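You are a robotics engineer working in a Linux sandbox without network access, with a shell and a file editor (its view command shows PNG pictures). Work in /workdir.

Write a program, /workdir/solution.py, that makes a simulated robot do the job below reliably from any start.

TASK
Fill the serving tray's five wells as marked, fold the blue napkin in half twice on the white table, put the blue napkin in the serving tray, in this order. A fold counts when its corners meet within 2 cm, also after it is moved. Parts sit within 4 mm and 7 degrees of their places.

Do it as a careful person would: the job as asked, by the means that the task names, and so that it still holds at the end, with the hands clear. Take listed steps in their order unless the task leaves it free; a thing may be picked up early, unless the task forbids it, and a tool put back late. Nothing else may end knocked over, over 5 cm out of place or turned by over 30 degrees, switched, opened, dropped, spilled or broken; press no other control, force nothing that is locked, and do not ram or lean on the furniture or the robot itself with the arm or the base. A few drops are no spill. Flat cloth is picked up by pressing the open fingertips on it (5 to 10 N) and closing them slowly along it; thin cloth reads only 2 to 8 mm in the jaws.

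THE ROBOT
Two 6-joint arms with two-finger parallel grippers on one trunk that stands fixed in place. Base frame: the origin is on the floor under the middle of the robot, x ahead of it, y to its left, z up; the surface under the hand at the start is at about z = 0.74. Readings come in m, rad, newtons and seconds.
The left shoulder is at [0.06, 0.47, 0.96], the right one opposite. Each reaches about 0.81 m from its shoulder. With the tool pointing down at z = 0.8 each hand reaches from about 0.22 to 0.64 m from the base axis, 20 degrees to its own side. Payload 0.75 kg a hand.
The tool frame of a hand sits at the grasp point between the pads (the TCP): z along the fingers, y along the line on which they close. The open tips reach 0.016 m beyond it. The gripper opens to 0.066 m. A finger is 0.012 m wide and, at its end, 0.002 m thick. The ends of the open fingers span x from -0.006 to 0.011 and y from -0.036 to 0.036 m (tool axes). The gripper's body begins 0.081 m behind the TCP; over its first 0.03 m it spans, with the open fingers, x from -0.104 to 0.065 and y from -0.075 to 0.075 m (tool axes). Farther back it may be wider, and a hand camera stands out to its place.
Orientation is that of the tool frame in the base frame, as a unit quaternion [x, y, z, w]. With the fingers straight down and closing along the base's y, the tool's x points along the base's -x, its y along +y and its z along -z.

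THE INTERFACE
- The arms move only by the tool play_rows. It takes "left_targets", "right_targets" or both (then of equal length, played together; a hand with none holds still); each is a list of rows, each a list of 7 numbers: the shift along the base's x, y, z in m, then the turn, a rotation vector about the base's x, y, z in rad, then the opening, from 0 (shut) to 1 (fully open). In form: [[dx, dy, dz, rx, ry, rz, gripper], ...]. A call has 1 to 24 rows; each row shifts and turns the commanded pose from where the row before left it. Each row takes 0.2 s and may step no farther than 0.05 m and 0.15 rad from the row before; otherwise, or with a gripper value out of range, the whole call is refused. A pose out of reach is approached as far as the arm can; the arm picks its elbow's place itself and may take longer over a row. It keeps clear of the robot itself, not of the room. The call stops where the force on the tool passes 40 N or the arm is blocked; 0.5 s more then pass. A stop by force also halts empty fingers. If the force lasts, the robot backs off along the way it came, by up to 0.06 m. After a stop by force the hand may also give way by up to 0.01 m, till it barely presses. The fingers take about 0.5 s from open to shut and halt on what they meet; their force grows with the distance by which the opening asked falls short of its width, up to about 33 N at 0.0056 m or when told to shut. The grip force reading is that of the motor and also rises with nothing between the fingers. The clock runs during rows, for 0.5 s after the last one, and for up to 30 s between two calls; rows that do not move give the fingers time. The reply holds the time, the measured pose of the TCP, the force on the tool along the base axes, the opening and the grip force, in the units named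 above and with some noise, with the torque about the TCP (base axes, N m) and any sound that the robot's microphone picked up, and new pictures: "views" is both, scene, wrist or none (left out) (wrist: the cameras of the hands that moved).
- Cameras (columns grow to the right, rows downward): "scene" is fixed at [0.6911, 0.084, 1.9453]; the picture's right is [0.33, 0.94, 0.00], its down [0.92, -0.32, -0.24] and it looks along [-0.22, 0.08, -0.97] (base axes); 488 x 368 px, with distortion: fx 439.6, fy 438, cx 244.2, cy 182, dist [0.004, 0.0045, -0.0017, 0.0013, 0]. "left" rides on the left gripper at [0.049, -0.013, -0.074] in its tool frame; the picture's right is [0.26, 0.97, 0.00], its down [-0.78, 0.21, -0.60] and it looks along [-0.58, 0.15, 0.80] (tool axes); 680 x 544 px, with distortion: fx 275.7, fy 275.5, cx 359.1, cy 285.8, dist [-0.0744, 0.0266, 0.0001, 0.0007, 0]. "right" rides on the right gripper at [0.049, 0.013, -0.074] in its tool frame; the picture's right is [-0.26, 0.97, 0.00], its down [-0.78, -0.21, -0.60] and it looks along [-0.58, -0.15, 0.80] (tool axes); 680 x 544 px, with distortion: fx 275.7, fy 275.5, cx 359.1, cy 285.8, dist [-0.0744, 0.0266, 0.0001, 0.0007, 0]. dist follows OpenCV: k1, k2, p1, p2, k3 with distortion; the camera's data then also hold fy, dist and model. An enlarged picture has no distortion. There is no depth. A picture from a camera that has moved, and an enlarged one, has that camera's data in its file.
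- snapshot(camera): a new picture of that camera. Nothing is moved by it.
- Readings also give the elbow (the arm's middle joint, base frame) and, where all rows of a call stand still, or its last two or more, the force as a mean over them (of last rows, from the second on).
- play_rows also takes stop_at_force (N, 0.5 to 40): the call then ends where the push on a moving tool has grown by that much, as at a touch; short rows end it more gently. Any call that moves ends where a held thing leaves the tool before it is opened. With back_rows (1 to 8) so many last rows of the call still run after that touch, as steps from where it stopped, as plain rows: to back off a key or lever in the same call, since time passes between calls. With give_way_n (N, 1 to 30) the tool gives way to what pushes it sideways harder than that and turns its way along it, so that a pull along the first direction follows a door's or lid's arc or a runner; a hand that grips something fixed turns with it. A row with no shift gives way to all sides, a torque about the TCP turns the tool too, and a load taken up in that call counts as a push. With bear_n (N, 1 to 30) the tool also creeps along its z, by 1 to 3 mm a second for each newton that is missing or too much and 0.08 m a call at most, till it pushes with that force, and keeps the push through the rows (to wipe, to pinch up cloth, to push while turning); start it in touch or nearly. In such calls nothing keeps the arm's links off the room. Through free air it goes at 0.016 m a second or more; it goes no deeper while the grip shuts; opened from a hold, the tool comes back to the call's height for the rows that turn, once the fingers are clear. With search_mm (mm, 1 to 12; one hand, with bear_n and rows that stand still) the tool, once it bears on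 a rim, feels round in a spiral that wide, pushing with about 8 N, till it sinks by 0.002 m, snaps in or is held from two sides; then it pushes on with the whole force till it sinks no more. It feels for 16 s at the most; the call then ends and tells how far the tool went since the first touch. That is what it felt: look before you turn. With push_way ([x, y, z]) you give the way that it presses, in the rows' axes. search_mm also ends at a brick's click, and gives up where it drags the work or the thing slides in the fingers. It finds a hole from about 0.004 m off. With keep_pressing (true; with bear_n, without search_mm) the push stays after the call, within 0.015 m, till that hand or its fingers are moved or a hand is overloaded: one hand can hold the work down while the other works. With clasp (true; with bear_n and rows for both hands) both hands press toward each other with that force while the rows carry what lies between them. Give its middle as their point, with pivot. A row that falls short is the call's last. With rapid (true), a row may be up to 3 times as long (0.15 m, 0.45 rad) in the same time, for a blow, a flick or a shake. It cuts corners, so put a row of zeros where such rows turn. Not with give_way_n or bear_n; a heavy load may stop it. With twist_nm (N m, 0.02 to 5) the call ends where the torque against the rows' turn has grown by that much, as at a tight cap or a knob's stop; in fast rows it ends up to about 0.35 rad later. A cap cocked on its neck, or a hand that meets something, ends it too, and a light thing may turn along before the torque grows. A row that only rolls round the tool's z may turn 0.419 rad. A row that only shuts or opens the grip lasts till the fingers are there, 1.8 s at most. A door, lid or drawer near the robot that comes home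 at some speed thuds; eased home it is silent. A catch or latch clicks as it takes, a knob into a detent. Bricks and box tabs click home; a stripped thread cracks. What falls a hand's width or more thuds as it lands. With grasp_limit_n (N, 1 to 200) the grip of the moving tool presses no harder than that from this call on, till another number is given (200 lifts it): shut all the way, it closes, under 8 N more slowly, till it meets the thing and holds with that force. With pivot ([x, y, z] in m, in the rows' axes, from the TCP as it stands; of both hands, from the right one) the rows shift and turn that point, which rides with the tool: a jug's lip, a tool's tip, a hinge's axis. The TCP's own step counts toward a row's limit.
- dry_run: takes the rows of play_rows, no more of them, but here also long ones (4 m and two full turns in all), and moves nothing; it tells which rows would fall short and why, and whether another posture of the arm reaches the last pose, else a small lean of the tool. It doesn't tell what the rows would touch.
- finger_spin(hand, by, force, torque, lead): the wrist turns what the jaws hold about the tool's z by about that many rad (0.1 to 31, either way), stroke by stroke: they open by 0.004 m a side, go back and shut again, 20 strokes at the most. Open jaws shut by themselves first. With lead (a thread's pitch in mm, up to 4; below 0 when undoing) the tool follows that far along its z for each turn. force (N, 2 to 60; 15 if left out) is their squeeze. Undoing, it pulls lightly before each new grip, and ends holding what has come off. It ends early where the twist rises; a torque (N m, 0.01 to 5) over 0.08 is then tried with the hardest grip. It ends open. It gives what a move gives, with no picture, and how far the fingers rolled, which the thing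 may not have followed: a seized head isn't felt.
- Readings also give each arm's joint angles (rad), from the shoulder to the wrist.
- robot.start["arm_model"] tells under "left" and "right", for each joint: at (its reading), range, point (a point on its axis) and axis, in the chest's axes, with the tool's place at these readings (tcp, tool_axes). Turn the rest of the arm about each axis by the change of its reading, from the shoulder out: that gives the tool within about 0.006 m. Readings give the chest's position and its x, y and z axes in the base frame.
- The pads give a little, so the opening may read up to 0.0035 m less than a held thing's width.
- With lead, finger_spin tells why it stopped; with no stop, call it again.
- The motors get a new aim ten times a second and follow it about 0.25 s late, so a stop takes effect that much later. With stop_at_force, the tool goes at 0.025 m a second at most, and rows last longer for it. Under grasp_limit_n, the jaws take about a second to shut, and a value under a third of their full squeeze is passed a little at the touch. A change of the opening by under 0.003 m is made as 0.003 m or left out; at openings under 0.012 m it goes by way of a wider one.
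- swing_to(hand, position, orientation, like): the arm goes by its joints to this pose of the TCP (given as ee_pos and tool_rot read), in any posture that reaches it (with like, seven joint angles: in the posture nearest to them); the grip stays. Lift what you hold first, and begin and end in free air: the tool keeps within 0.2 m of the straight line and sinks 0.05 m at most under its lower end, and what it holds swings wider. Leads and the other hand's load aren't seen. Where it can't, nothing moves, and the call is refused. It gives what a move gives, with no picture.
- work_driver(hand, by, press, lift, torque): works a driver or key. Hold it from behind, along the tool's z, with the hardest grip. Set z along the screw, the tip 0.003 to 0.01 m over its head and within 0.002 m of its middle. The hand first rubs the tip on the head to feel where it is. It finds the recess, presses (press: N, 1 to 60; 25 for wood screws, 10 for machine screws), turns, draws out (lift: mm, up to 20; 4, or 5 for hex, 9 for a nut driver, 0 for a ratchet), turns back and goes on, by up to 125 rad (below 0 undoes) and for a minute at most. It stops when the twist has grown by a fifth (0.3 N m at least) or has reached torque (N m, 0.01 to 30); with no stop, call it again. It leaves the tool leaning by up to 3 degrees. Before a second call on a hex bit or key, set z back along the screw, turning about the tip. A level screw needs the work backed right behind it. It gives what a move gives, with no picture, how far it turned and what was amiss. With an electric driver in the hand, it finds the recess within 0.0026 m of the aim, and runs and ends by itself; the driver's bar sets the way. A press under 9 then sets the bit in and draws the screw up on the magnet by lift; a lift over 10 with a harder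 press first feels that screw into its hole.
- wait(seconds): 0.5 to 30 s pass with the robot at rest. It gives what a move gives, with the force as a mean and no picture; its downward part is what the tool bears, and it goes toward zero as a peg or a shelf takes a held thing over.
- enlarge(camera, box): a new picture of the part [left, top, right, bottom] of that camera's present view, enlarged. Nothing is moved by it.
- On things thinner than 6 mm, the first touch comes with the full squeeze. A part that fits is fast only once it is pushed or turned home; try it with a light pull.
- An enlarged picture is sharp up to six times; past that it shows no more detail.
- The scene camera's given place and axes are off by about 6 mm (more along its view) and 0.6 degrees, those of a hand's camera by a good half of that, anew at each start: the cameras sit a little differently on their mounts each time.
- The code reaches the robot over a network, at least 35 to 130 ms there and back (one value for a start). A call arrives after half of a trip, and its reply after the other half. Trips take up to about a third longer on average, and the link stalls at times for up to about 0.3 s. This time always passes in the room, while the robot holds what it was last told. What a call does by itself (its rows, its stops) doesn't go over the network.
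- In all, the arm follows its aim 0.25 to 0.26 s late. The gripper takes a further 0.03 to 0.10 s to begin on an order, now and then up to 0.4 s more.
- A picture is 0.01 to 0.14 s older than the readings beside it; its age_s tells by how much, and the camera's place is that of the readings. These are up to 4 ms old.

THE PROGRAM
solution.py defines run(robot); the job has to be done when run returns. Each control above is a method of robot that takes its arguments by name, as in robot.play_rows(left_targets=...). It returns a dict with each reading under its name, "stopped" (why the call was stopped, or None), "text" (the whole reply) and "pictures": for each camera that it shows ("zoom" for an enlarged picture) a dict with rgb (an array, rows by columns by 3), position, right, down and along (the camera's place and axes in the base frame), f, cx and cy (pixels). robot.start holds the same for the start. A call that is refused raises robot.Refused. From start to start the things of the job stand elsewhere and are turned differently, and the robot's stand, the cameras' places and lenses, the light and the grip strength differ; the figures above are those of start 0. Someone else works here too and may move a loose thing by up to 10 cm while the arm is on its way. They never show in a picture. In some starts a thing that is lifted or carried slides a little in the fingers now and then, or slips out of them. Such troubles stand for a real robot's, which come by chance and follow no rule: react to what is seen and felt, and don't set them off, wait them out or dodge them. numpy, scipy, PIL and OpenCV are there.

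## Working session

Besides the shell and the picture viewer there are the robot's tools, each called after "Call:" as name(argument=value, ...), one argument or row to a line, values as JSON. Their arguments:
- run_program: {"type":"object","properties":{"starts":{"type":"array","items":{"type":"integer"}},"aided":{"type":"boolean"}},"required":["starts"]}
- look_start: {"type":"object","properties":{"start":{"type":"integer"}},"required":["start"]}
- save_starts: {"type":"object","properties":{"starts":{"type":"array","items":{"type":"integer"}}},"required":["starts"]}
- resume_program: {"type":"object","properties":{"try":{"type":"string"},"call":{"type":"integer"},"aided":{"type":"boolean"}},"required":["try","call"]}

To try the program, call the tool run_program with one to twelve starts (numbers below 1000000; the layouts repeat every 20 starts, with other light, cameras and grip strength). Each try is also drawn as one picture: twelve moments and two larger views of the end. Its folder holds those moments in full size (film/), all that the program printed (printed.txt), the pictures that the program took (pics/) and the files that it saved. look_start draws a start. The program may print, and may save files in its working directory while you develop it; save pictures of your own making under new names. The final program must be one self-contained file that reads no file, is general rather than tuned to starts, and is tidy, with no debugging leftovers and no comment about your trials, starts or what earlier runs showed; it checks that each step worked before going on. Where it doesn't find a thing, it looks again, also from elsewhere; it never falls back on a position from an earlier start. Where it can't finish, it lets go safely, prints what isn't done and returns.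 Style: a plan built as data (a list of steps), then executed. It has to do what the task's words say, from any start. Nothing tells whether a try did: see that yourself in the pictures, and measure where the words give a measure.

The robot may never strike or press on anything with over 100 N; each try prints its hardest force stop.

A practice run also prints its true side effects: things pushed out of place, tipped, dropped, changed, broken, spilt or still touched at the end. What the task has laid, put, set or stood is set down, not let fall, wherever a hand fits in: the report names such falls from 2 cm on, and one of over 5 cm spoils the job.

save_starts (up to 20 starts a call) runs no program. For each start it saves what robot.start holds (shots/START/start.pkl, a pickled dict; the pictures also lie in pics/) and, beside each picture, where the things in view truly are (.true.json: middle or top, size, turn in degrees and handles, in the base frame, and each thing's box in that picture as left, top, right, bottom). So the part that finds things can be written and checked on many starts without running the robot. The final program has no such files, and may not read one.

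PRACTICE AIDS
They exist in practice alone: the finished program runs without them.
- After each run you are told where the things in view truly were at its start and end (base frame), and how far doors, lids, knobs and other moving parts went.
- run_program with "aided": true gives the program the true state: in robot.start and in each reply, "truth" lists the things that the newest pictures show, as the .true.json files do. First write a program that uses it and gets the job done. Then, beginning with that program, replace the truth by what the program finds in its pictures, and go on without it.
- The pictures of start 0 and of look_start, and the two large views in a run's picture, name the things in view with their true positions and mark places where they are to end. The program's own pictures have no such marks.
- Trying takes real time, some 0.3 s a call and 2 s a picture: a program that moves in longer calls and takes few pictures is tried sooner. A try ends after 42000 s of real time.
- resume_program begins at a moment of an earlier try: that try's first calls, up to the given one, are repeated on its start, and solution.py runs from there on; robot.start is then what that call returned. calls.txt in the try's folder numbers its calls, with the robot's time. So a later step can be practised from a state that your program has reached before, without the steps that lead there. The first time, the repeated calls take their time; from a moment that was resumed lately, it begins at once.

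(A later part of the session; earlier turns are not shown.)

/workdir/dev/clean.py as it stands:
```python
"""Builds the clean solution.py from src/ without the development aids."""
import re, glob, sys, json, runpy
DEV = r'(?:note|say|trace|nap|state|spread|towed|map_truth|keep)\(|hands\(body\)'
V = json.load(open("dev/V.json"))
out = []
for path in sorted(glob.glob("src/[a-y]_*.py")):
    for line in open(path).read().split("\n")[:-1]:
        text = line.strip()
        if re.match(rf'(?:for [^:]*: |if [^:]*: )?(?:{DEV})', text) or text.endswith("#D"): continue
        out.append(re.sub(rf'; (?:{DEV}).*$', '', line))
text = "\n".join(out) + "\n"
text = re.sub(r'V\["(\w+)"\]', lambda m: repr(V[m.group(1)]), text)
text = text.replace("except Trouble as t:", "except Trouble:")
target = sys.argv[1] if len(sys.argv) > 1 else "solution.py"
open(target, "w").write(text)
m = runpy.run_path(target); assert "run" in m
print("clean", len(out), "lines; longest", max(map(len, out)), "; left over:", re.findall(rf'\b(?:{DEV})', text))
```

```bash
cd /workdir && python3 dev/clean.py && grep -n "V\.\|V\[\|TRUTH\|open(" solution.py; cp solution.py dev/solution_137.py; cp -r src dev/src_137; python3 dev/unused.py 2>&1 | tail -5; sed -n 1,30p solution.py
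```

```text
clean 2336 lines; longest 120 ; left over: []
Traceback (most recent call last):
  File "/workdir/dev/unused.py", line 2, in <module>
    src=open(sys.argv[1]).read(); tree=ast.parse(src)
             ~~~~~~~~^^^
IndexError: list index out of range
"""Fills the serving tray's wells, folds the napkin twice and lays it in the tray."""
import re
from collections import namedtuple
from contextlib import suppress

import cv2
import numpy as np
from scipy import ndimage
from scipy.interpolate import CubicHermiteSpline
from scipy.optimize import least_squares
from scipy.spatial.transform import Rotation

HANDS = ("left", "right")
X, Y, UP = np.eye(3)
TABLE_Z = 0.74


# ---------------------------------------------------------------- geometry

def turn(vector):
    return Rotation.from_rotvec(vector).as_matrix()


def turn_vector(matrix):
    return Rotation.from_matrix(matrix[:3, :3]).as_rotvec()


def pose(position=(0, 0, 0), axes=None):
    result = np.eye(4)
    result[:3, 3] = position
```

Call:
run_program(
  starts=[592,593,594,595,596,597,598,599,600,601],
)

```text
start 592: the program ran to its end; ended at 298 s after 157 calls; force stops 0; side effects: none; picture: runs/137_start592/film.png
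truly, at the start (base frame, m): serving tray middle [0.477, 0.351, 0.756], turned -92.0 degrees; juice glass middle [0.464, 0.266, 0.786], turned -92.0 degrees; green dip pot middle [0.37, 0.315, 0.769], turned -92.0 degrees; yellow butter pot middle [0.374, 0.415, 0.767], turned -92.0 degrees; white salt shaker middle [0.47, 0.446, 0.773], turned -92.0 degrees; black pepper shaker middle [0.467, 0.361, 0.773], turned -92.0 degrees; blue napkin middle [0.453, -0.127, 0.74], its own corners [[0.232, 0.016, 0.741], [0.311, -0.338, 0.741], [0.664, -0.266, 0.741], [0.585, 0.088, 0.741]], 100% lying open; white table top [0.52, 0.08, 0.74], turned -90.0 degrees; serving tray top [0.435, 0.353, 0.746], turned -92.0 degrees
truly, at the end (base frame, m): serving tray middle [0.477, 0.351, 0.756], turned -92.0 degrees; juice glass middle [0.607, 0.458, 0.798], turned -68.0 degrees; green dip pot middle [0.607, 0.389, 0.781], turned -92.0 degrees; yellow butter pot middle [0.604, 0.326, 0.779], turned -92.0 degrees; white salt shaker middle [0.602, 0.273, 0.785], turned -89.0 degrees; black pepper shaker middle [0.599, 0.226, 0.785], turned -116.0 degrees; blue napkin middle [0.436, 0.35, 0.749], its own corners [[0.356, 0.265, 0.749], [0.345, 0.259, 0.747], [0.344, 0.263, 0.748], [0.352, 0.273, 0.749]], 27% lying open; white table top [0.52, 0.08, 0.74], turned -90.0 degrees; serving tray top [0.435, 0.352, 0.746], turned -92.0 degrees; red screw cap middle [0.28, -0.478, 0.757], turned 0.0 degrees; yellow screw cap middle [0.28, -0.543, 0.757], turned 0.0 degrees; white dripper middle [0.355, -0.503, 0.76], turned 0.0 degrees; blue screw cap middle [0.28, -0.608, 0.757], turned 0.0 degrees; white dripper middle [0.355, -0.551, 0.76], turned 0.0 degrees; white dripper middle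 [0.355, -0.599, 0.76], turned 0.0 degrees; dripper stand middle [0.355, -0.575, 0.748], turned -90.0 degrees
Done: find the tray and its parts.
Done: stand the butter pot in its well.
Done: stand the dip pot in its well.
Done: stand the salt shaker in its well.
Done: stand the pepper shaker in its well.
Done: stand the juice glass in its well.
Done: fold the napkin in half.
Done: take the folded napkin's open corner.
Done: fold the napkin in half again.
Done: lay the napkin in the tray.
Done: see that the salt shaker still stands upright.
Done: see that the pepper shaker still stands upright.
Done: check the filled tray.

start 593: the program ran to its end; ended at 447 s after 231 calls; force stops 0; side effects: none; picture: runs/137_start593/film.png
truly, at the start (base frame, m): serving tray middle [0.611, 0.399, 0.756], turned 2.0 degrees; juice glass middle [0.696, 0.392, 0.786], turned 2.0 degrees; green dip pot middle [0.655, 0.296, 0.769], turned 2.0 degrees; yellow butter pot middle [0.555, 0.292, 0.767], turned 2.0 degrees; white salt shaker middle [0.516, 0.385, 0.773], turned 2.0 degrees; black pepper shaker middle [0.601, 0.388, 0.773], turned 2.0 degrees; blue napkin middle [0.434, -0.015, 0.74], its own corners [[0.254, 0.178, 0.741], [0.245, -0.185, 0.741], [0.605, -0.201, 0.741], [0.614, 0.162, 0.741]], 100% lying open; white table top [0.52, 0.18, 0.74], turned -90.0 degrees; serving tray top [0.612, 0.357, 0.746], turned 2.0 degrees; red screw cap middle [0.28, -0.378, 0.757], turned 0.0 degrees
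truly, at the end (base frame, m): serving tray middle [0.611, 0.399, 0.756], turned 2.0 degrees; juice glass middle [0.493, 0.523, 0.798], turned 13.0 degrees; green dip pot middle [0.563, 0.526, 0.781], turned -1.0 degrees; yellow butter pot middle [0.626, 0.527, 0.779], turned 70.0 degrees; white salt shaker middle [0.677, 0.53, 0.785], turned -9.0 degrees; black pepper shaker middle [0.727, 0.531, 0.785], turned 23.0 degrees; blue napkin middle [0.605, 0.352, 0.75], its own corners [[0.536, 0.251, 0.749], [0.535, 0.258, 0.747], [0.53, 0.257, 0.748], [0.522, 0.261, 0.749]], 26% lying open; white table top [0.52, 0.18, 0.74], turned -90.0 degrees; serving tray top [0.612, 0.357, 0.746], turned 2.0 degrees; blue screw cap middle [0.28, -0.508, 0.757], turned 0.0 degrees; green screw cap middle [0.28, -0.573, 0.757], turned 0.0 degrees; yellow screw cap middle [0.28, -0.443, 0.757], turned 0.0 degrees; white dripper middle [0.355, -0.499, 0.76], turned 0.0 degrees; white dripper middle [0.355, -0.547, 0.76], turned 0.0 degrees; white dripper middle [0.355, -0.451, 0.76], turned 0.0 degrees; dripper stand middle [0.355, -0.475, 0.748], turned -90.0 degrees
Done: find the tray and its parts.
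Trying again: the butter pot or the tray has moved.
Done: stand the butter pot in its well.
Done: stand the dip pot in its well.
Trying again: the salt shaker or the tray has moved.
Done: stand the salt shaker in its well.
Done: stand the pepper shaker in its well.
Done: stand the juice glass in its well.
Done: fold the napkin in half.
Done: take the folded napkin's open corner.
Done: fold the napkin in half again.
Done: lay the napkin in the tray.
Done: see that the salt shaker still stands upright.
Done: see that the pepper shaker still stands upright.
Done: check the filled tray.

start 594: the program ran to its end; ended at 399 s after 208 calls; force stops 0; side effects: none; picture: runs/137_start594/film.png
truly, at the start (base frame, m): serving tray middle [0.528, 0.38, 0.756], turned -174.0 degrees; juice glass middle [0.442, 0.38, 0.786], turned -174.0 degrees; green dip pot middle [0.476, 0.48, 0.769], turned -174.0 degrees; yellow butter pot middle [0.576, 0.491, 0.767], turned -174.0 degrees; white salt shaker middle [0.621, 0.4, 0.773], turned -174.0 degrees; black pepper shaker middle [0.537, 0.391, 0.773], turned -174.0 degrees; blue napkin middle [0.434, -0.046, 0.74], its own corners [[0.232, 0.123, 0.741], [0.268, -0.239, 0.741], [0.627, -0.209, 0.741], [0.59, 0.152, 0.741]], 100% lying open; white table top [0.52, 0.13, 0.74], turned -90.0 degrees; serving tray top [0.523, 0.421, 0.746], turned -174.0 degrees
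truly, at the end (base frame, m): serving tray middle [0.528, 0.38, 0.756], turned -174.0 degrees; juice glass middle [0.655, 0.265, 0.798], turned -158.0 degrees; green dip pot middle [0.585, 0.258, 0.781], turned 150.0 degrees; yellow butter pot middle [0.521, 0.25, 0.779], turned 166.0 degrees; white salt shaker middle [0.468, 0.245, 0.785], turned 135.0 degrees; black pepper shaker middle [0.42, 0.239, 0.785], turned 163.0 degrees; blue napkin middle [0.498, 0.42, 0.75], its own corners [[0.419, 0.325, 0.748], [0.414, 0.325, 0.747], [0.414, 0.334, 0.748], [0.418, 0.335, 0.749]], 26% lying open; white table top [0.52, 0.13, 0.74], turned -90.0 degrees; serving tray top [0.523, 0.421, 0.746], turned -174.0 degrees; yellow screw cap middle [0.28, -0.493, 0.757], turned 0.0 degrees; red screw cap middle [0.28, -0.428, 0.757], turned 0.0 degrees; blue screw cap middle [0.28, -0.558, 0.757], turned 0.0 degrees; white dripper middle [0.355, -0.501, 0.76], turned 0.0 degrees; white dripper middle [0.355, -0.453, 0.76], turned 0.0 degrees; white dripper middle [0.355, -0.549, 0.76], turned 0.0 degrees; dripper stand middle [0.355, -0.525, 0.748], turned -90.0 degrees
Done: find the tray and its parts.
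Done: stand the butter pot in its well.
Done: stand the dip pot in its well.
Trying again: the salt shaker or the tray has moved.
Done: stand the salt shaker in its well.
Done: stand the pepper shaker in its well.
Trying again: the juice glass is caught on the rim.
Done: stand the juice glass in its well.
Done: fold the napkin in half.
Done: take the folded napkin's open corner.
Done: fold the napkin in half again.
Done: lay the napkin in the tray.
Done: see that the salt shaker still stands upright.
Done: see that the pepper shaker still stands upright.
Done: check the filled tray.

start 595: the program ran to its end; ended at 290 s after 159 calls; force stops 0; side effects: none; picture: runs/137_start595/film.png
truly, at the start (base frame, m): serving tray middle [0.538, 0.354, 0.756], turned 87.0 degrees; juice glass middle [0.553, 0.438, 0.786], turned 87.0 degrees; green dip pot middle [0.645, 0.388, 0.769], turned 87.0 degrees; yellow butter pot middle [0.639, 0.288, 0.767], turned 87.0 degrees; white salt shaker middle [0.543, 0.258, 0.773], turned 87.0 degrees; black pepper shaker middle [0.547, 0.343, 0.773], turned 87.0 degrees; blue napkin middle [0.495, -0.02, 0.74], its own corners [[0.311, 0.169, 0.741], [0.309, -0.194, 0.741], [0.67, -0.203, 0.741], [0.672, 0.161, 0.741]], 100% lying open; white table top [0.57, 0.13, 0.74], turned -90.0 degrees; serving tray top [0.579, 0.351, 0.746], turned 87.0 degrees
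truly, at the end (base frame, m): serving tray middle [0.538, 0.354, 0.756], turned 87.0 degrees; juice glass middle [0.404, 0.25, 0.798], turned 53.0 degrees; green dip pot middle [0.408, 0.318, 0.781], turned 63.0 degrees; yellow butter pot middle [0.41, 0.381, 0.779], turned 101.0 degrees; white salt shaker middle [0.416, 0.434, 0.785], turned 112.0 degrees; black pepper shaker middle [0.418, 0.48, 0.785], turned 112.0 degrees; blue napkin middle [0.578, 0.345, 0.75], its own corners [[0.654, 0.246, 0.749], [0.649, 0.247, 0.747], [0.643, 0.249, 0.748], [0.649, 0.246, 0.749]], 25% lying open; white table top [0.57, 0.13, 0.74], turned -90.0 degrees; serving tray top [0.579, 0.351, 0.746], turned 87.0 degrees; yellow screw cap middle [0.33, -0.493, 0.757], turned 0.0 degrees; blue screw cap middle [0.33, -0.558, 0.757], turned 0.0 degrees; red screw cap middle [0.33, -0.428, 0.757], turned 0.0 degrees; green screw cap middle [0.33, -0.623, 0.757], turned 0.0 degrees; white dripper middle [0.405, -0.501, 0.76], turned 0.0 degrees; white dripper middle [0.405, -0.549, 0.76], turned 0.0 degrees; dripper stand middle [0.405, -0.525, 0.748], turned -90.0 degrees
Done: find the tray and its parts.
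Done: stand the butter pot in its well.
Done: stand the dip pot in its well.
Done: stand the salt shaker in its well.
Done: stand the pepper shaker in its well.
Done: stand the juice glass in its well.
Done: fold the napkin in half.
Done: take the folded napkin's open corner.
Done: fold the napkin in half again.
Done: lay the napkin in the tray.
Done: see that the salt shaker still stands upright.
Done: see that the pepper shaker still stands upright.
Done: check the filled tray.

start 596: the program ran to its end; ended at 355 s after 198 calls; force stops 0; side effects: none; picture: runs/137_start596/film.png
truly, at the start (base frame, m): serving tray middle [0.528, 0.376, 0.756], turned -81.0 degrees; juice glass middle [0.53, 0.291, 0.786], turned -81.0 degrees; green dip pot middle [0.43, 0.321, 0.769], turned -81.0 degrees; yellow butter pot middle [0.415, 0.42, 0.767], turned -81.0 degrees; white salt shaker middle [0.504, 0.469, 0.773], turned -81.0 degrees; black pepper shaker middle [0.516, 0.385, 0.773], turned -81.0 degrees; blue napkin middle [0.451, -0.076, 0.74], its own corners [[0.287, 0.13, 0.741], [0.25, -0.231, 0.741], [0.607, -0.275, 0.741], [0.644, 0.086, 0.741]], 100% lying open; white table top [0.52, 0.13, 0.74], turned -90.0 degrees; serving tray top [0.487, 0.37, 0.746], turned -81.0 degrees
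truly, at the end (base frame, m): serving tray middle [0.528, 0.376, 0.756], turned -81.0 degrees; juice glass middle [0.638, 0.507, 0.798], turned -57.0 degrees; green dip pot middle [0.647, 0.439, 0.781], turned -71.0 degrees; yellow butter pot middle [0.656, 0.376, 0.779], turned 53.0 degrees; white salt shaker middle [0.664, 0.323, 0.785], turned -164.0 degrees; black pepper shaker middle [0.671, 0.275, 0.785], turned -108.0 degrees; blue napkin middle [0.486, 0.367, 0.749], its own corners [[0.418, 0.267, 0.748], [0.409, 0.264, 0.747], [0.409, 0.267, 0.748], [0.415, 0.277, 0.749]], 26% lying open; white table top [0.52, 0.13, 0.74], turned -90.0 degrees; serving tray top [0.487, 0.37, 0.746], turned -81.0 degrees; yellow screw cap middle [0.28, -0.493, 0.757], turned 0.0 degrees; blue screw cap middle [0.28, -0.558, 0.757], turned 0.0 degrees; red screw cap middle [0.28, -0.428, 0.757], turned 0.0 degrees; white dripper middle [0.355, -0.501, 0.76], turned 0.0 degrees; white dripper middle [0.355, -0.549, 0.76], turned 0.0 degrees; green screw cap middle [0.28, -0.623, 0.757], turned 0.0 degrees; white dripper middle [0.355, -0.453, 0.76], turned 0.0 degrees
Done: find the tray and its parts.
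Done: stand the butter pot in its well.
Done: stand the dip pot in its well.
Done: stand the salt shaker in its well.
Trying again: the pepper shaker is caught on the rim.
Done: stand the pepper shaker in its well.
Done: stand the juice glass in its well.
Done: fold the napkin in half.
Done: take the folded napkin's open corner.
Done: fold the napkin in half again.
Done: lay the napkin in the tray.
Done: see that the salt shaker still stands upright.
Done: see that the pepper shaker still stands upright.
Done: check the filled tray.

start 597: the program ran to its end; ended at 462 s after 212 calls; force stops 0; side effects: none; picture: runs/137_start597/film.png
truly, at the start (base frame, m): serving tray middle [0.561, 0.351, 0.756], turned 78.0 degrees; juice glass middle [0.588, 0.432, 0.786], turned 78.0 degrees; green dip pot middle [0.672, 0.369, 0.769], turned 78.0 degrees; yellow butter pot middle [0.652, 0.271, 0.767], turned 78.0 degrees; white salt shaker middle [0.552, 0.256, 0.773], turned 78.0 degrees; black pepper shaker middle [0.569, 0.339, 0.773], turned 78.0 degrees; blue napkin middle [0.495, -0.02, 0.74], its own corners [[0.311, 0.169, 0.741], [0.309, -0.194, 0.741], [0.67, -0.203, 0.741], [0.672, 0.161, 0.741]], 100% lying open; white table top [0.57, 0.13, 0.74], turned -90.0 degrees; serving tray top [0.602, 0.343, 0.746], turned 78.0 degrees
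truly, at the end (base frame, m): serving tray middle [0.562, 0.351, 0.756], turned 78.0 degrees; juice glass middle [0.413, 0.268, 0.798], turned 54.0 degrees; green dip pot middle [0.428, 0.335, 0.781], turned 1.0 degrees; yellow butter pot middle [0.44, 0.397, 0.779], turned 93.0 degrees; white salt shaker middle [0.451, 0.448, 0.785], turned 102.0 degrees; black pepper shaker middle [0.462, 0.495, 0.785], turned 103.0 degrees; blue napkin middle [0.615, 0.344, 0.749], its own corners [[0.684, 0.242, 0.748], [0.685, 0.24, 0.747], [0.682, 0.24, 0.747], [0.673, 0.244, 0.749]], 26% lying open; white table top [0.57, 0.13, 0.74], turned -90.0 degrees; serving tray top [0.602, 0.343, 0.746], turned 78.0 degrees; yellow screw cap middle [0.33, -0.493, 0.757], turned 0.0 degrees; red screw cap middle [0.33, -0.428, 0.757], turned 0.0 degrees; blue screw cap middle [0.33, -0.558, 0.757], turned 0.0 degrees; green screw cap middle [0.33, -0.623, 0.757], turned 0.0 degrees; white dripper middle [0.405, -0.501, 0.76], turned 0.0 degrees; white dripper middle [0.405, -0.453, 0.76], turned 0.0 degrees; white dripper middle [0.405, -0.549, 0.76], turned 0.0 degrees
Done: find the tray and its parts.
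Done: stand the butter pot in its well.
Trying again: the dip pot or the tray has moved.
Trying again: the dip pot or the tray has moved.
Done: stand the dip pot in its well.
Done: stand the salt shaker in its well.
Done: stand the pepper shaker in its well.
Done: stand the juice glass in its well.
Done: fold the napkin in half.
Done: take the folded napkin's open corner.
Done: fold the napkin in half again.
Done: lay the napkin in the tray.
Done: see that the salt shaker still stands upright.
Done: see that the pepper shaker still stands upright.
Done: check the filled tray.

start 598: the program ran to its end; ended at 284 s after 156 calls; force stops 0; side effects: none; picture: runs/137_start598/film.png
truly, at the start (base frame, m): serving tray middle [0.462, 0.382, 0.756], turned -13.0 degrees; juice glass middle [0.543, 0.354, 0.786], turned -13.0 degrees; green dip pot middle [0.478, 0.271, 0.769], turned -13.0 degrees; yellow butter pot middle [0.381, 0.293, 0.767], turned -13.0 degrees; white salt shaker middle [0.367, 0.393, 0.773], turned -13.0 degrees; black pepper shaker middle [0.45, 0.374, 0.773], turned -13.0 degrees; blue napkin middle [0.491, -0.081, 0.74], its own corners [[0.293, 0.093, 0.741], [0.32, -0.269, 0.741], [0.679, -0.249, 0.741], [0.652, 0.113, 0.741]], 100% lying open; white table top [0.57, 0.13, 0.74], turned -90.0 degrees; serving tray top [0.453, 0.342, 0.746], turned -13.0 degrees
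truly, at the end (base frame, m): serving tray middle [0.462, 0.382, 0.756], turned -13.0 degrees; juice glass middle [0.379, 0.532, 0.798], turned 12.0 degrees; green dip pot middle [0.448, 0.517, 0.781], turned 47.0 degrees; yellow butter pot middle [0.509, 0.504, 0.779], turned 12.0 degrees; white salt shaker middle [0.56, 0.491, 0.785], turned 1.0 degrees; black pepper shaker middle [0.607, 0.482, 0.785], turned 0.0 degrees; blue napkin middle [0.457, 0.337, 0.749], its own corners [[0.358, 0.262, 0.749], [0.352, 0.269, 0.747], [0.355, 0.271, 0.748], [0.359, 0.272, 0.749]], 27% lying open; white table top [0.57, 0.13, 0.74], turned -90.0 degrees; serving tray top [0.453, 0.342, 0.746], turned -13.0 degrees; blue screw cap middle [0.33, -0.558, 0.757], turned 0.0 degrees; yellow screw cap middle [0.33, -0.493, 0.757], turned 0.0 degrees; green screw cap middle [0.33, -0.623, 0.757], turned 0.0 degrees; red screw cap middle [0.33, -0.428, 0.757], turned 0.0 degrees; white dripper middle [0.405, -0.549, 0.76], turned 0.0 degrees; white dripper middle [0.405, -0.597, 0.76], turned 0.0 degrees; dripper stand middle [0.405, -0.525, 0.748], turned -90.0 degrees
Done: find the tray and its parts.
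Done: stand the butter pot in its well.
Done: stand the dip pot in its well.
Done: stand the salt shaker in its well.
Done: stand the pepper shaker in its well.
Done: stand the juice glass in its well.
Done: fold the napkin in half.
Done: take the folded napkin's open corner.
Done: fold the napkin in half again.
Done: lay the napkin in the tray.
Done: see that the salt shaker still stands upright.
Done: see that the pepper shaker still stands upright.
Done: check the filled tray.

start 599: the program ran to its end; ended at 365 s after 186 calls; force stops 0; side effects: none; picture: runs/137_start599/film.png
truly, at the start (base frame, m): serving tray middle [0.567, 0.369, 0.756], turned 71.0 degrees; juice glass middle [0.604, 0.446, 0.786], turned 71.0 degrees; green dip pot middle [0.679, 0.372, 0.769], turned 71.0 degrees; yellow butter pot middle [0.646, 0.278, 0.767], turned 71.0 degrees; white salt shaker middle [0.545, 0.276, 0.773], turned 71.0 degrees; black pepper shaker middle [0.573, 0.356, 0.773], turned 71.0 degrees; blue napkin middle [0.527, -0.059, 0.74], its own corners [[0.355, 0.141, 0.741], [0.331, -0.221, 0.741], [0.69, -0.252, 0.741], [0.714, 0.11, 0.741]], 100% lying open; white table top [0.57, 0.13, 0.74], turned -90.0 degrees; serving tray top [0.606, 0.356, 0.746], turned 71.0 degrees
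truly, at the end (base frame, m): serving tray middle [0.569, 0.368, 0.756], turned 71.0 degrees; juice glass middle [0.41, 0.305, 0.798], turned 48.0 degrees; green dip pot middle [0.433, 0.37, 0.781], turned 30.0 degrees; yellow butter pot middle [0.454, 0.429, 0.779], turned 86.0 degrees; white salt shaker middle [0.471, 0.479, 0.785], turned 98.0 degrees; black pepper shaker middle [0.487, 0.523, 0.785], turned 96.0 degrees; blue napkin middle [0.627, 0.359, 0.749], its own corners [[0.697, 0.26, 0.749], [0.693, 0.252, 0.747], [0.693, 0.252, 0.748], [0.688, 0.26, 0.749]], 27% lying open; white table top [0.57, 0.13, 0.74], turned -90.0 degrees; serving tray top [0.608, 0.355, 0.746], turned 71.0 degrees; yellow screw cap middle [0.33, -0.493, 0.757], turned 0.0 degrees; blue screw cap middle [0.33, -0.558, 0.757], turned 0.0 degrees; red screw cap middle [0.33, -0.428, 0.757], turned 0.0 degrees; green screw cap middle [0.33, -0.623, 0.757], turned 0.0 degrees; white dripper middle [0.405, -0.501, 0.76], turned 0.0 degrees; white dripper middle [0.405, -0.549, 0.76], turned 0.0 degrees; dripper stand middle [0.405, -0.525, 0.748], turned -90.0 degrees
Done: find the tray and its parts.
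Trying again: the butter pot or the tray has moved.
Done: stand the butter pot in its well.
Trying again: the dip pot or the tray has moved.
Done: stand the dip pot in its well.
Done: stand the salt shaker in its well.
Done: stand the pepper shaker in its well.
Done: stand the juice glass in its well.
Done: fold the napkin in half.
Done: take the folded napkin's open corner.
Done: fold the napkin in half again.
Done: lay the napkin in the tray.
Done: see that the salt shaker still stands upright.
Done: see that the pepper shaker still stands upright.
Done: check the filled tray.

start 600: the program ran to its end; ended at 338 s after 172 calls; force stops 0; side effects: none; picture: runs/137_start600/film.png
truly, at the start (base frame, m): serving tray middle [0.568, 0.34, 0.756], turned 86.0 degrees; juice glass middle [0.585, 0.424, 0.786], turned 86.0 degrees; green dip pot middle [0.676, 0.372, 0.769], turned 86.0 degrees; yellow butter pot middle [0.668, 0.272, 0.767], turned 86.0 degrees; white salt shaker middle [0.571, 0.245, 0.773], turned 86.0 degrees; black pepper shaker middle [0.578, 0.329, 0.773], turned 86.0 degrees; blue napkin middle [0.445, -0.02, 0.74], its own corners [[0.261, 0.169, 0.741], [0.259, -0.194, 0.741], [0.62, -0.203, 0.741], [0.622, 0.161, 0.741]], 100% lying open; white table top [0.52, 0.13, 0.74], turned -90.0 degrees; serving tray top [0.61, 0.337, 0.746], turned 86.0 degrees
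truly, at the end (base frame, m): serving tray middle [0.568, 0.34, 0.756], turned 86.0 degrees; juice glass middle [0.432, 0.239, 0.798], turned 61.0 degrees; green dip pot middle [0.438, 0.307, 0.781], turned 51.0 degrees; yellow butter pot middle [0.442, 0.37, 0.779], turned 117.0 degrees; white salt shaker middle [0.446, 0.422, 0.785], turned 111.0 degrees; black pepper shaker middle [0.451, 0.469, 0.785], turned 111.0 degrees; blue napkin middle [0.621, 0.348, 0.75], its own corners [[0.712, 0.265, 0.749], [0.713, 0.262, 0.747], [0.705, 0.262, 0.748], [0.703, 0.265, 0.749]], 25% lying open; white table top [0.52, 0.13, 0.74], turned -90.0 degrees; serving tray top [0.61, 0.337, 0.746], turned 86.0 degrees; yellow screw cap middle [0.28, -0.493, 0.757], turned 0.0 degrees; red screw cap middle [0.28, -0.428, 0.757], turned 0.0 degrees; blue screw cap middle [0.28, -0.558, 0.757], turned 0.0 degrees; white dripper middle [0.355, -0.501, 0.76], turned 0.0 degrees; white dripper middle [0.355, -0.453, 0.76], turned 0.0 degrees; white dripper middle [0.355, -0.549, 0.76], turned 0.0 degrees; dripper stand middle [0.355, -0.525, 0.748], turned -90.0 degrees
Done: find the tray and its parts.
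Done: stand the butter pot in its well.
Done: stand the dip pot in its well.
Done: stand the salt shaker in its well.
Done: stand the pepper shaker in its well.
Done: stand the juice glass in its well.
Done: fold the napkin in half.
Done: take the folded napkin's open corner.
Done: fold the napkin in half again.
Done: lay the napkin in the tray.
Done: see that the salt shaker still stands upright.
Done: see that the pepper shaker still stands upright.
Done: check the filled tray.

start 601: the program ran to its end; ended at 307 s after 169 calls; force stops 0; side effects: none; picture: runs/137_start601/film.png
truly, at the start (base frame, m): serving tray middle [0.503, 0.396, 0.756], turned -98.0 degrees; juice glass middle [0.481, 0.313, 0.786], turned -98.0 degrees; green dip pot middle [0.393, 0.371, 0.769], turned -98.0 degrees; yellow butter pot middle [0.407, 0.47, 0.767], turned -98.0 degrees; white salt shaker middle [0.506, 0.492, 0.773], turned -98.0 degrees; black pepper shaker middle [0.494, 0.407, 0.773], turned -98.0 degrees; blue napkin middle [0.485, -0.081, 0.74], its own corners [[0.329, 0.131, 0.741], [0.28, -0.227, 0.741], [0.633, -0.286, 0.741], [0.685, 0.074, 0.741]], 100% lying open; white table top [0.52, 0.13, 0.74], turned -90.0 degrees; serving tray top [0.462, 0.402, 0.746], turned -98.0 degrees
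truly, at the end (base frame, m): serving tray middle [0.503, 0.396, 0.756], turned -98.0 degrees; juice glass middle [0.646, 0.49, 0.798], turned -88.0 degrees; green dip pot middle [0.637, 0.421, 0.781], turned -100.0 degrees; yellow butter pot middle [0.627, 0.359, 0.779], turned -109.0 degrees; white salt shaker middle [0.619, 0.306, 0.785], turned -109.0 degrees; black pepper shaker middle [0.615, 0.259, 0.785], turned -108.0 degrees; blue napkin middle [0.467, 0.393, 0.749], its own corners [[0.371, 0.314, 0.749], [0.369, 0.317, 0.747], [0.371, 0.321, 0.748], [0.373, 0.323, 0.749]], 26% lying open; white table top [0.52, 0.13, 0.74], turned -90.0 degrees; serving tray top [0.462, 0.402, 0.746], turned -98.0 degrees; yellow screw cap middle [0.28, -0.493, 0.757], turned 0.0 degrees; blue screw cap middle [0.28, -0.558, 0.757], turned 0.0 degrees; red screw cap middle [0.28, -0.428, 0.757], turned 0.0 degrees; white dripper middle [0.355, -0.501, 0.76], turned 0.0 degrees; white dripper middle [0.355, -0.453, 0.76], turned 0.0 degrees; white dripper middle [0.355, -0.549, 0.76], turned 0.0 degrees; green screw cap middle [0.28, -0.623, 0.757], turned 0.0 degrees
Done: find the tray and its parts.
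Done: stand the butter pot in its well.
Done: stand the dip pot in its well.
Done: stand the salt shaker in its well.
Done: stand the pepper shaker in its well.
Done: stand the juice glass in its well.
Done: fold the napkin in half.
Done: take the folded napkin's open corner.
Done: fold the napkin in half again.
Done: lay the napkin in the tray.
Done: see that the salt shaker still stands upright.
Done: see that the pepper shaker still stands upright.
Done: check the filled tray.
```

```bash
cd /workdir && cat > dev/judge.py <<'E'
"""rows: start, tray x y yaw, glass dip butter salt pepper x y, four corners x y z (mm)"""
import sys,numpy as np
W=np.c_[[-112.46,-43.16,20.12,73.41,121.35],[128.3]*5]
for l in sys.stdin:
    v=np.array(l.split(),float); best=9e9
    for d in np.linspace(-.5,.5,11):
        a=np.radians(v[3]+d); R=np.array([[np.cos(a),-np.sin(a)],[np.sin(a),np.cos(a)]])
        e=np.linalg.norm(W@R.T+v[1:3]-v[4:14].reshape(5,2),axis=1).max()
        if d==-.5: worst=e
        best=min(best,e); worst=max(worst,e)
    c=v[14:].reshape(4,3); loc=(c[:,:2]-v[1:3])@R-[0,-41.5]
    print(int(v[0]),f'parts off {best:.1f}..{worst:.1f} mm; corners {np.linalg.norm(c[:,None]-c,axis=2).max():.1f} mm apart; {([141,115]-abs(loc)).min():.0f} mm inside the rim')
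E
python3 dev/judge.py <<'E'
592 477 351 -92 607 458 607 389 604 326 602 273 599 226 356 265 749 345 259 747 344 263 748 352 273 749
593 611 399 2 493 523 563 526 626 527 677 530 727 531 536 251 749 535 258 747 530 257 748 522 261 749
594 528 380 -174 655 265 585 258 521 250 468 245 420 239 419 325 748 414 325 747 414 334 748 418 335 749
595 538 354 87 404 250 408 318 410 381 416 434 418 480 654 246 749 649 247 747 643 249 748 649 246 749
596 528 376 -81 638 507 647 439 656 376 664 323 671 275 418 267 748 409 264 747 409 267 748 415 277 749
597 562 351 78 413 268 428 335 440 397 451 448 462 495 684 242 748 685 240 747 682 240 747 673 244 749
598 462 382 -13 379 532 448 517 509 504 560 491 607 482 358 262 749 352 269 747 355 271 748 359 272 749
599 569 368 71 410 305 433 370 454 429 471 479 487 523 697 260 749 693 252 747 693 252 748 688 260 749
600 568 340 86 432 239 438 307 442 370 446 422 451 469 712 265 749 713 262 747 705 262 748 703 265 749
601 503 396 -98 646 490 637 421 627 359 619 306 615 259 371 314 749 369 317 747 371 321 748 373 323 749
E
python3 dev/unused.py solution.py; grep -n "#" solution.py | grep -v "# -----" | cut -c1-135
```

```text
592 parts off 2.3..3.1 mm; corners 15.8 mm apart; 26 mm inside the rim
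593 parts off 1.8..4.1 mm; corners 17.2 mm apart; 12 mm inside the rim
594 parts off 1.4..3.4 mm; corners 11.0 mm apart; 22 mm inside the rim
595 parts off 2.6..3.2 mm; corners 11.4 mm apart; 36 mm inside the rim
596 parts off 2.0..4.4 mm; corners 14.5 mm apart; 21 mm inside the rim
597 parts off 1.3..2.9 mm; corners 12.8 mm apart; 14 mm inside the rim
598 parts off 1.6..4.6 mm; corners 10.0 mm apart; 17 mm inside the rim
599 parts off 1.7..3.4 mm; corners 9.6 mm apart; 1 mm inside the rim
600 parts off 2.4..3.7 mm; corners 10.6 mm apart; 7 mm inside the rim
601 parts off 1.3..3.6 mm; corners 9.2 mm apart; 34 mm inside the rim
unused local take_open_corner tray
unused local fold_again tray
858:# The tray's frame lies on the table under its middle, with x along the row of wells and y toward that row.
869:# A part's top is a bright ring as wide as its wall, or a cap with holes; hue is log(red / green) and log(blue / green)
870:# there. It is held depth below its top. Its well lies behind the label with its name, which has the given look.
1755:# A pinch: the tool's pose and opening as the fingertips meet the table, and its pose at each width while they shut.
2036:# Stretches of the way as the end is laid over. A place tells how far short of its goal and how high the left hand is,
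2037:# then how far ahead of it and above it the right hand is. That one leaves slack, or the lower layer would turn. Last
2038:# comes the share of STEEPER by which the left hand has turned, so that the held tail will fall off its finger.
2039:# The way is low: cloth that sags between the hands and the fold would roll the fold too far, and it never rolls back.
```

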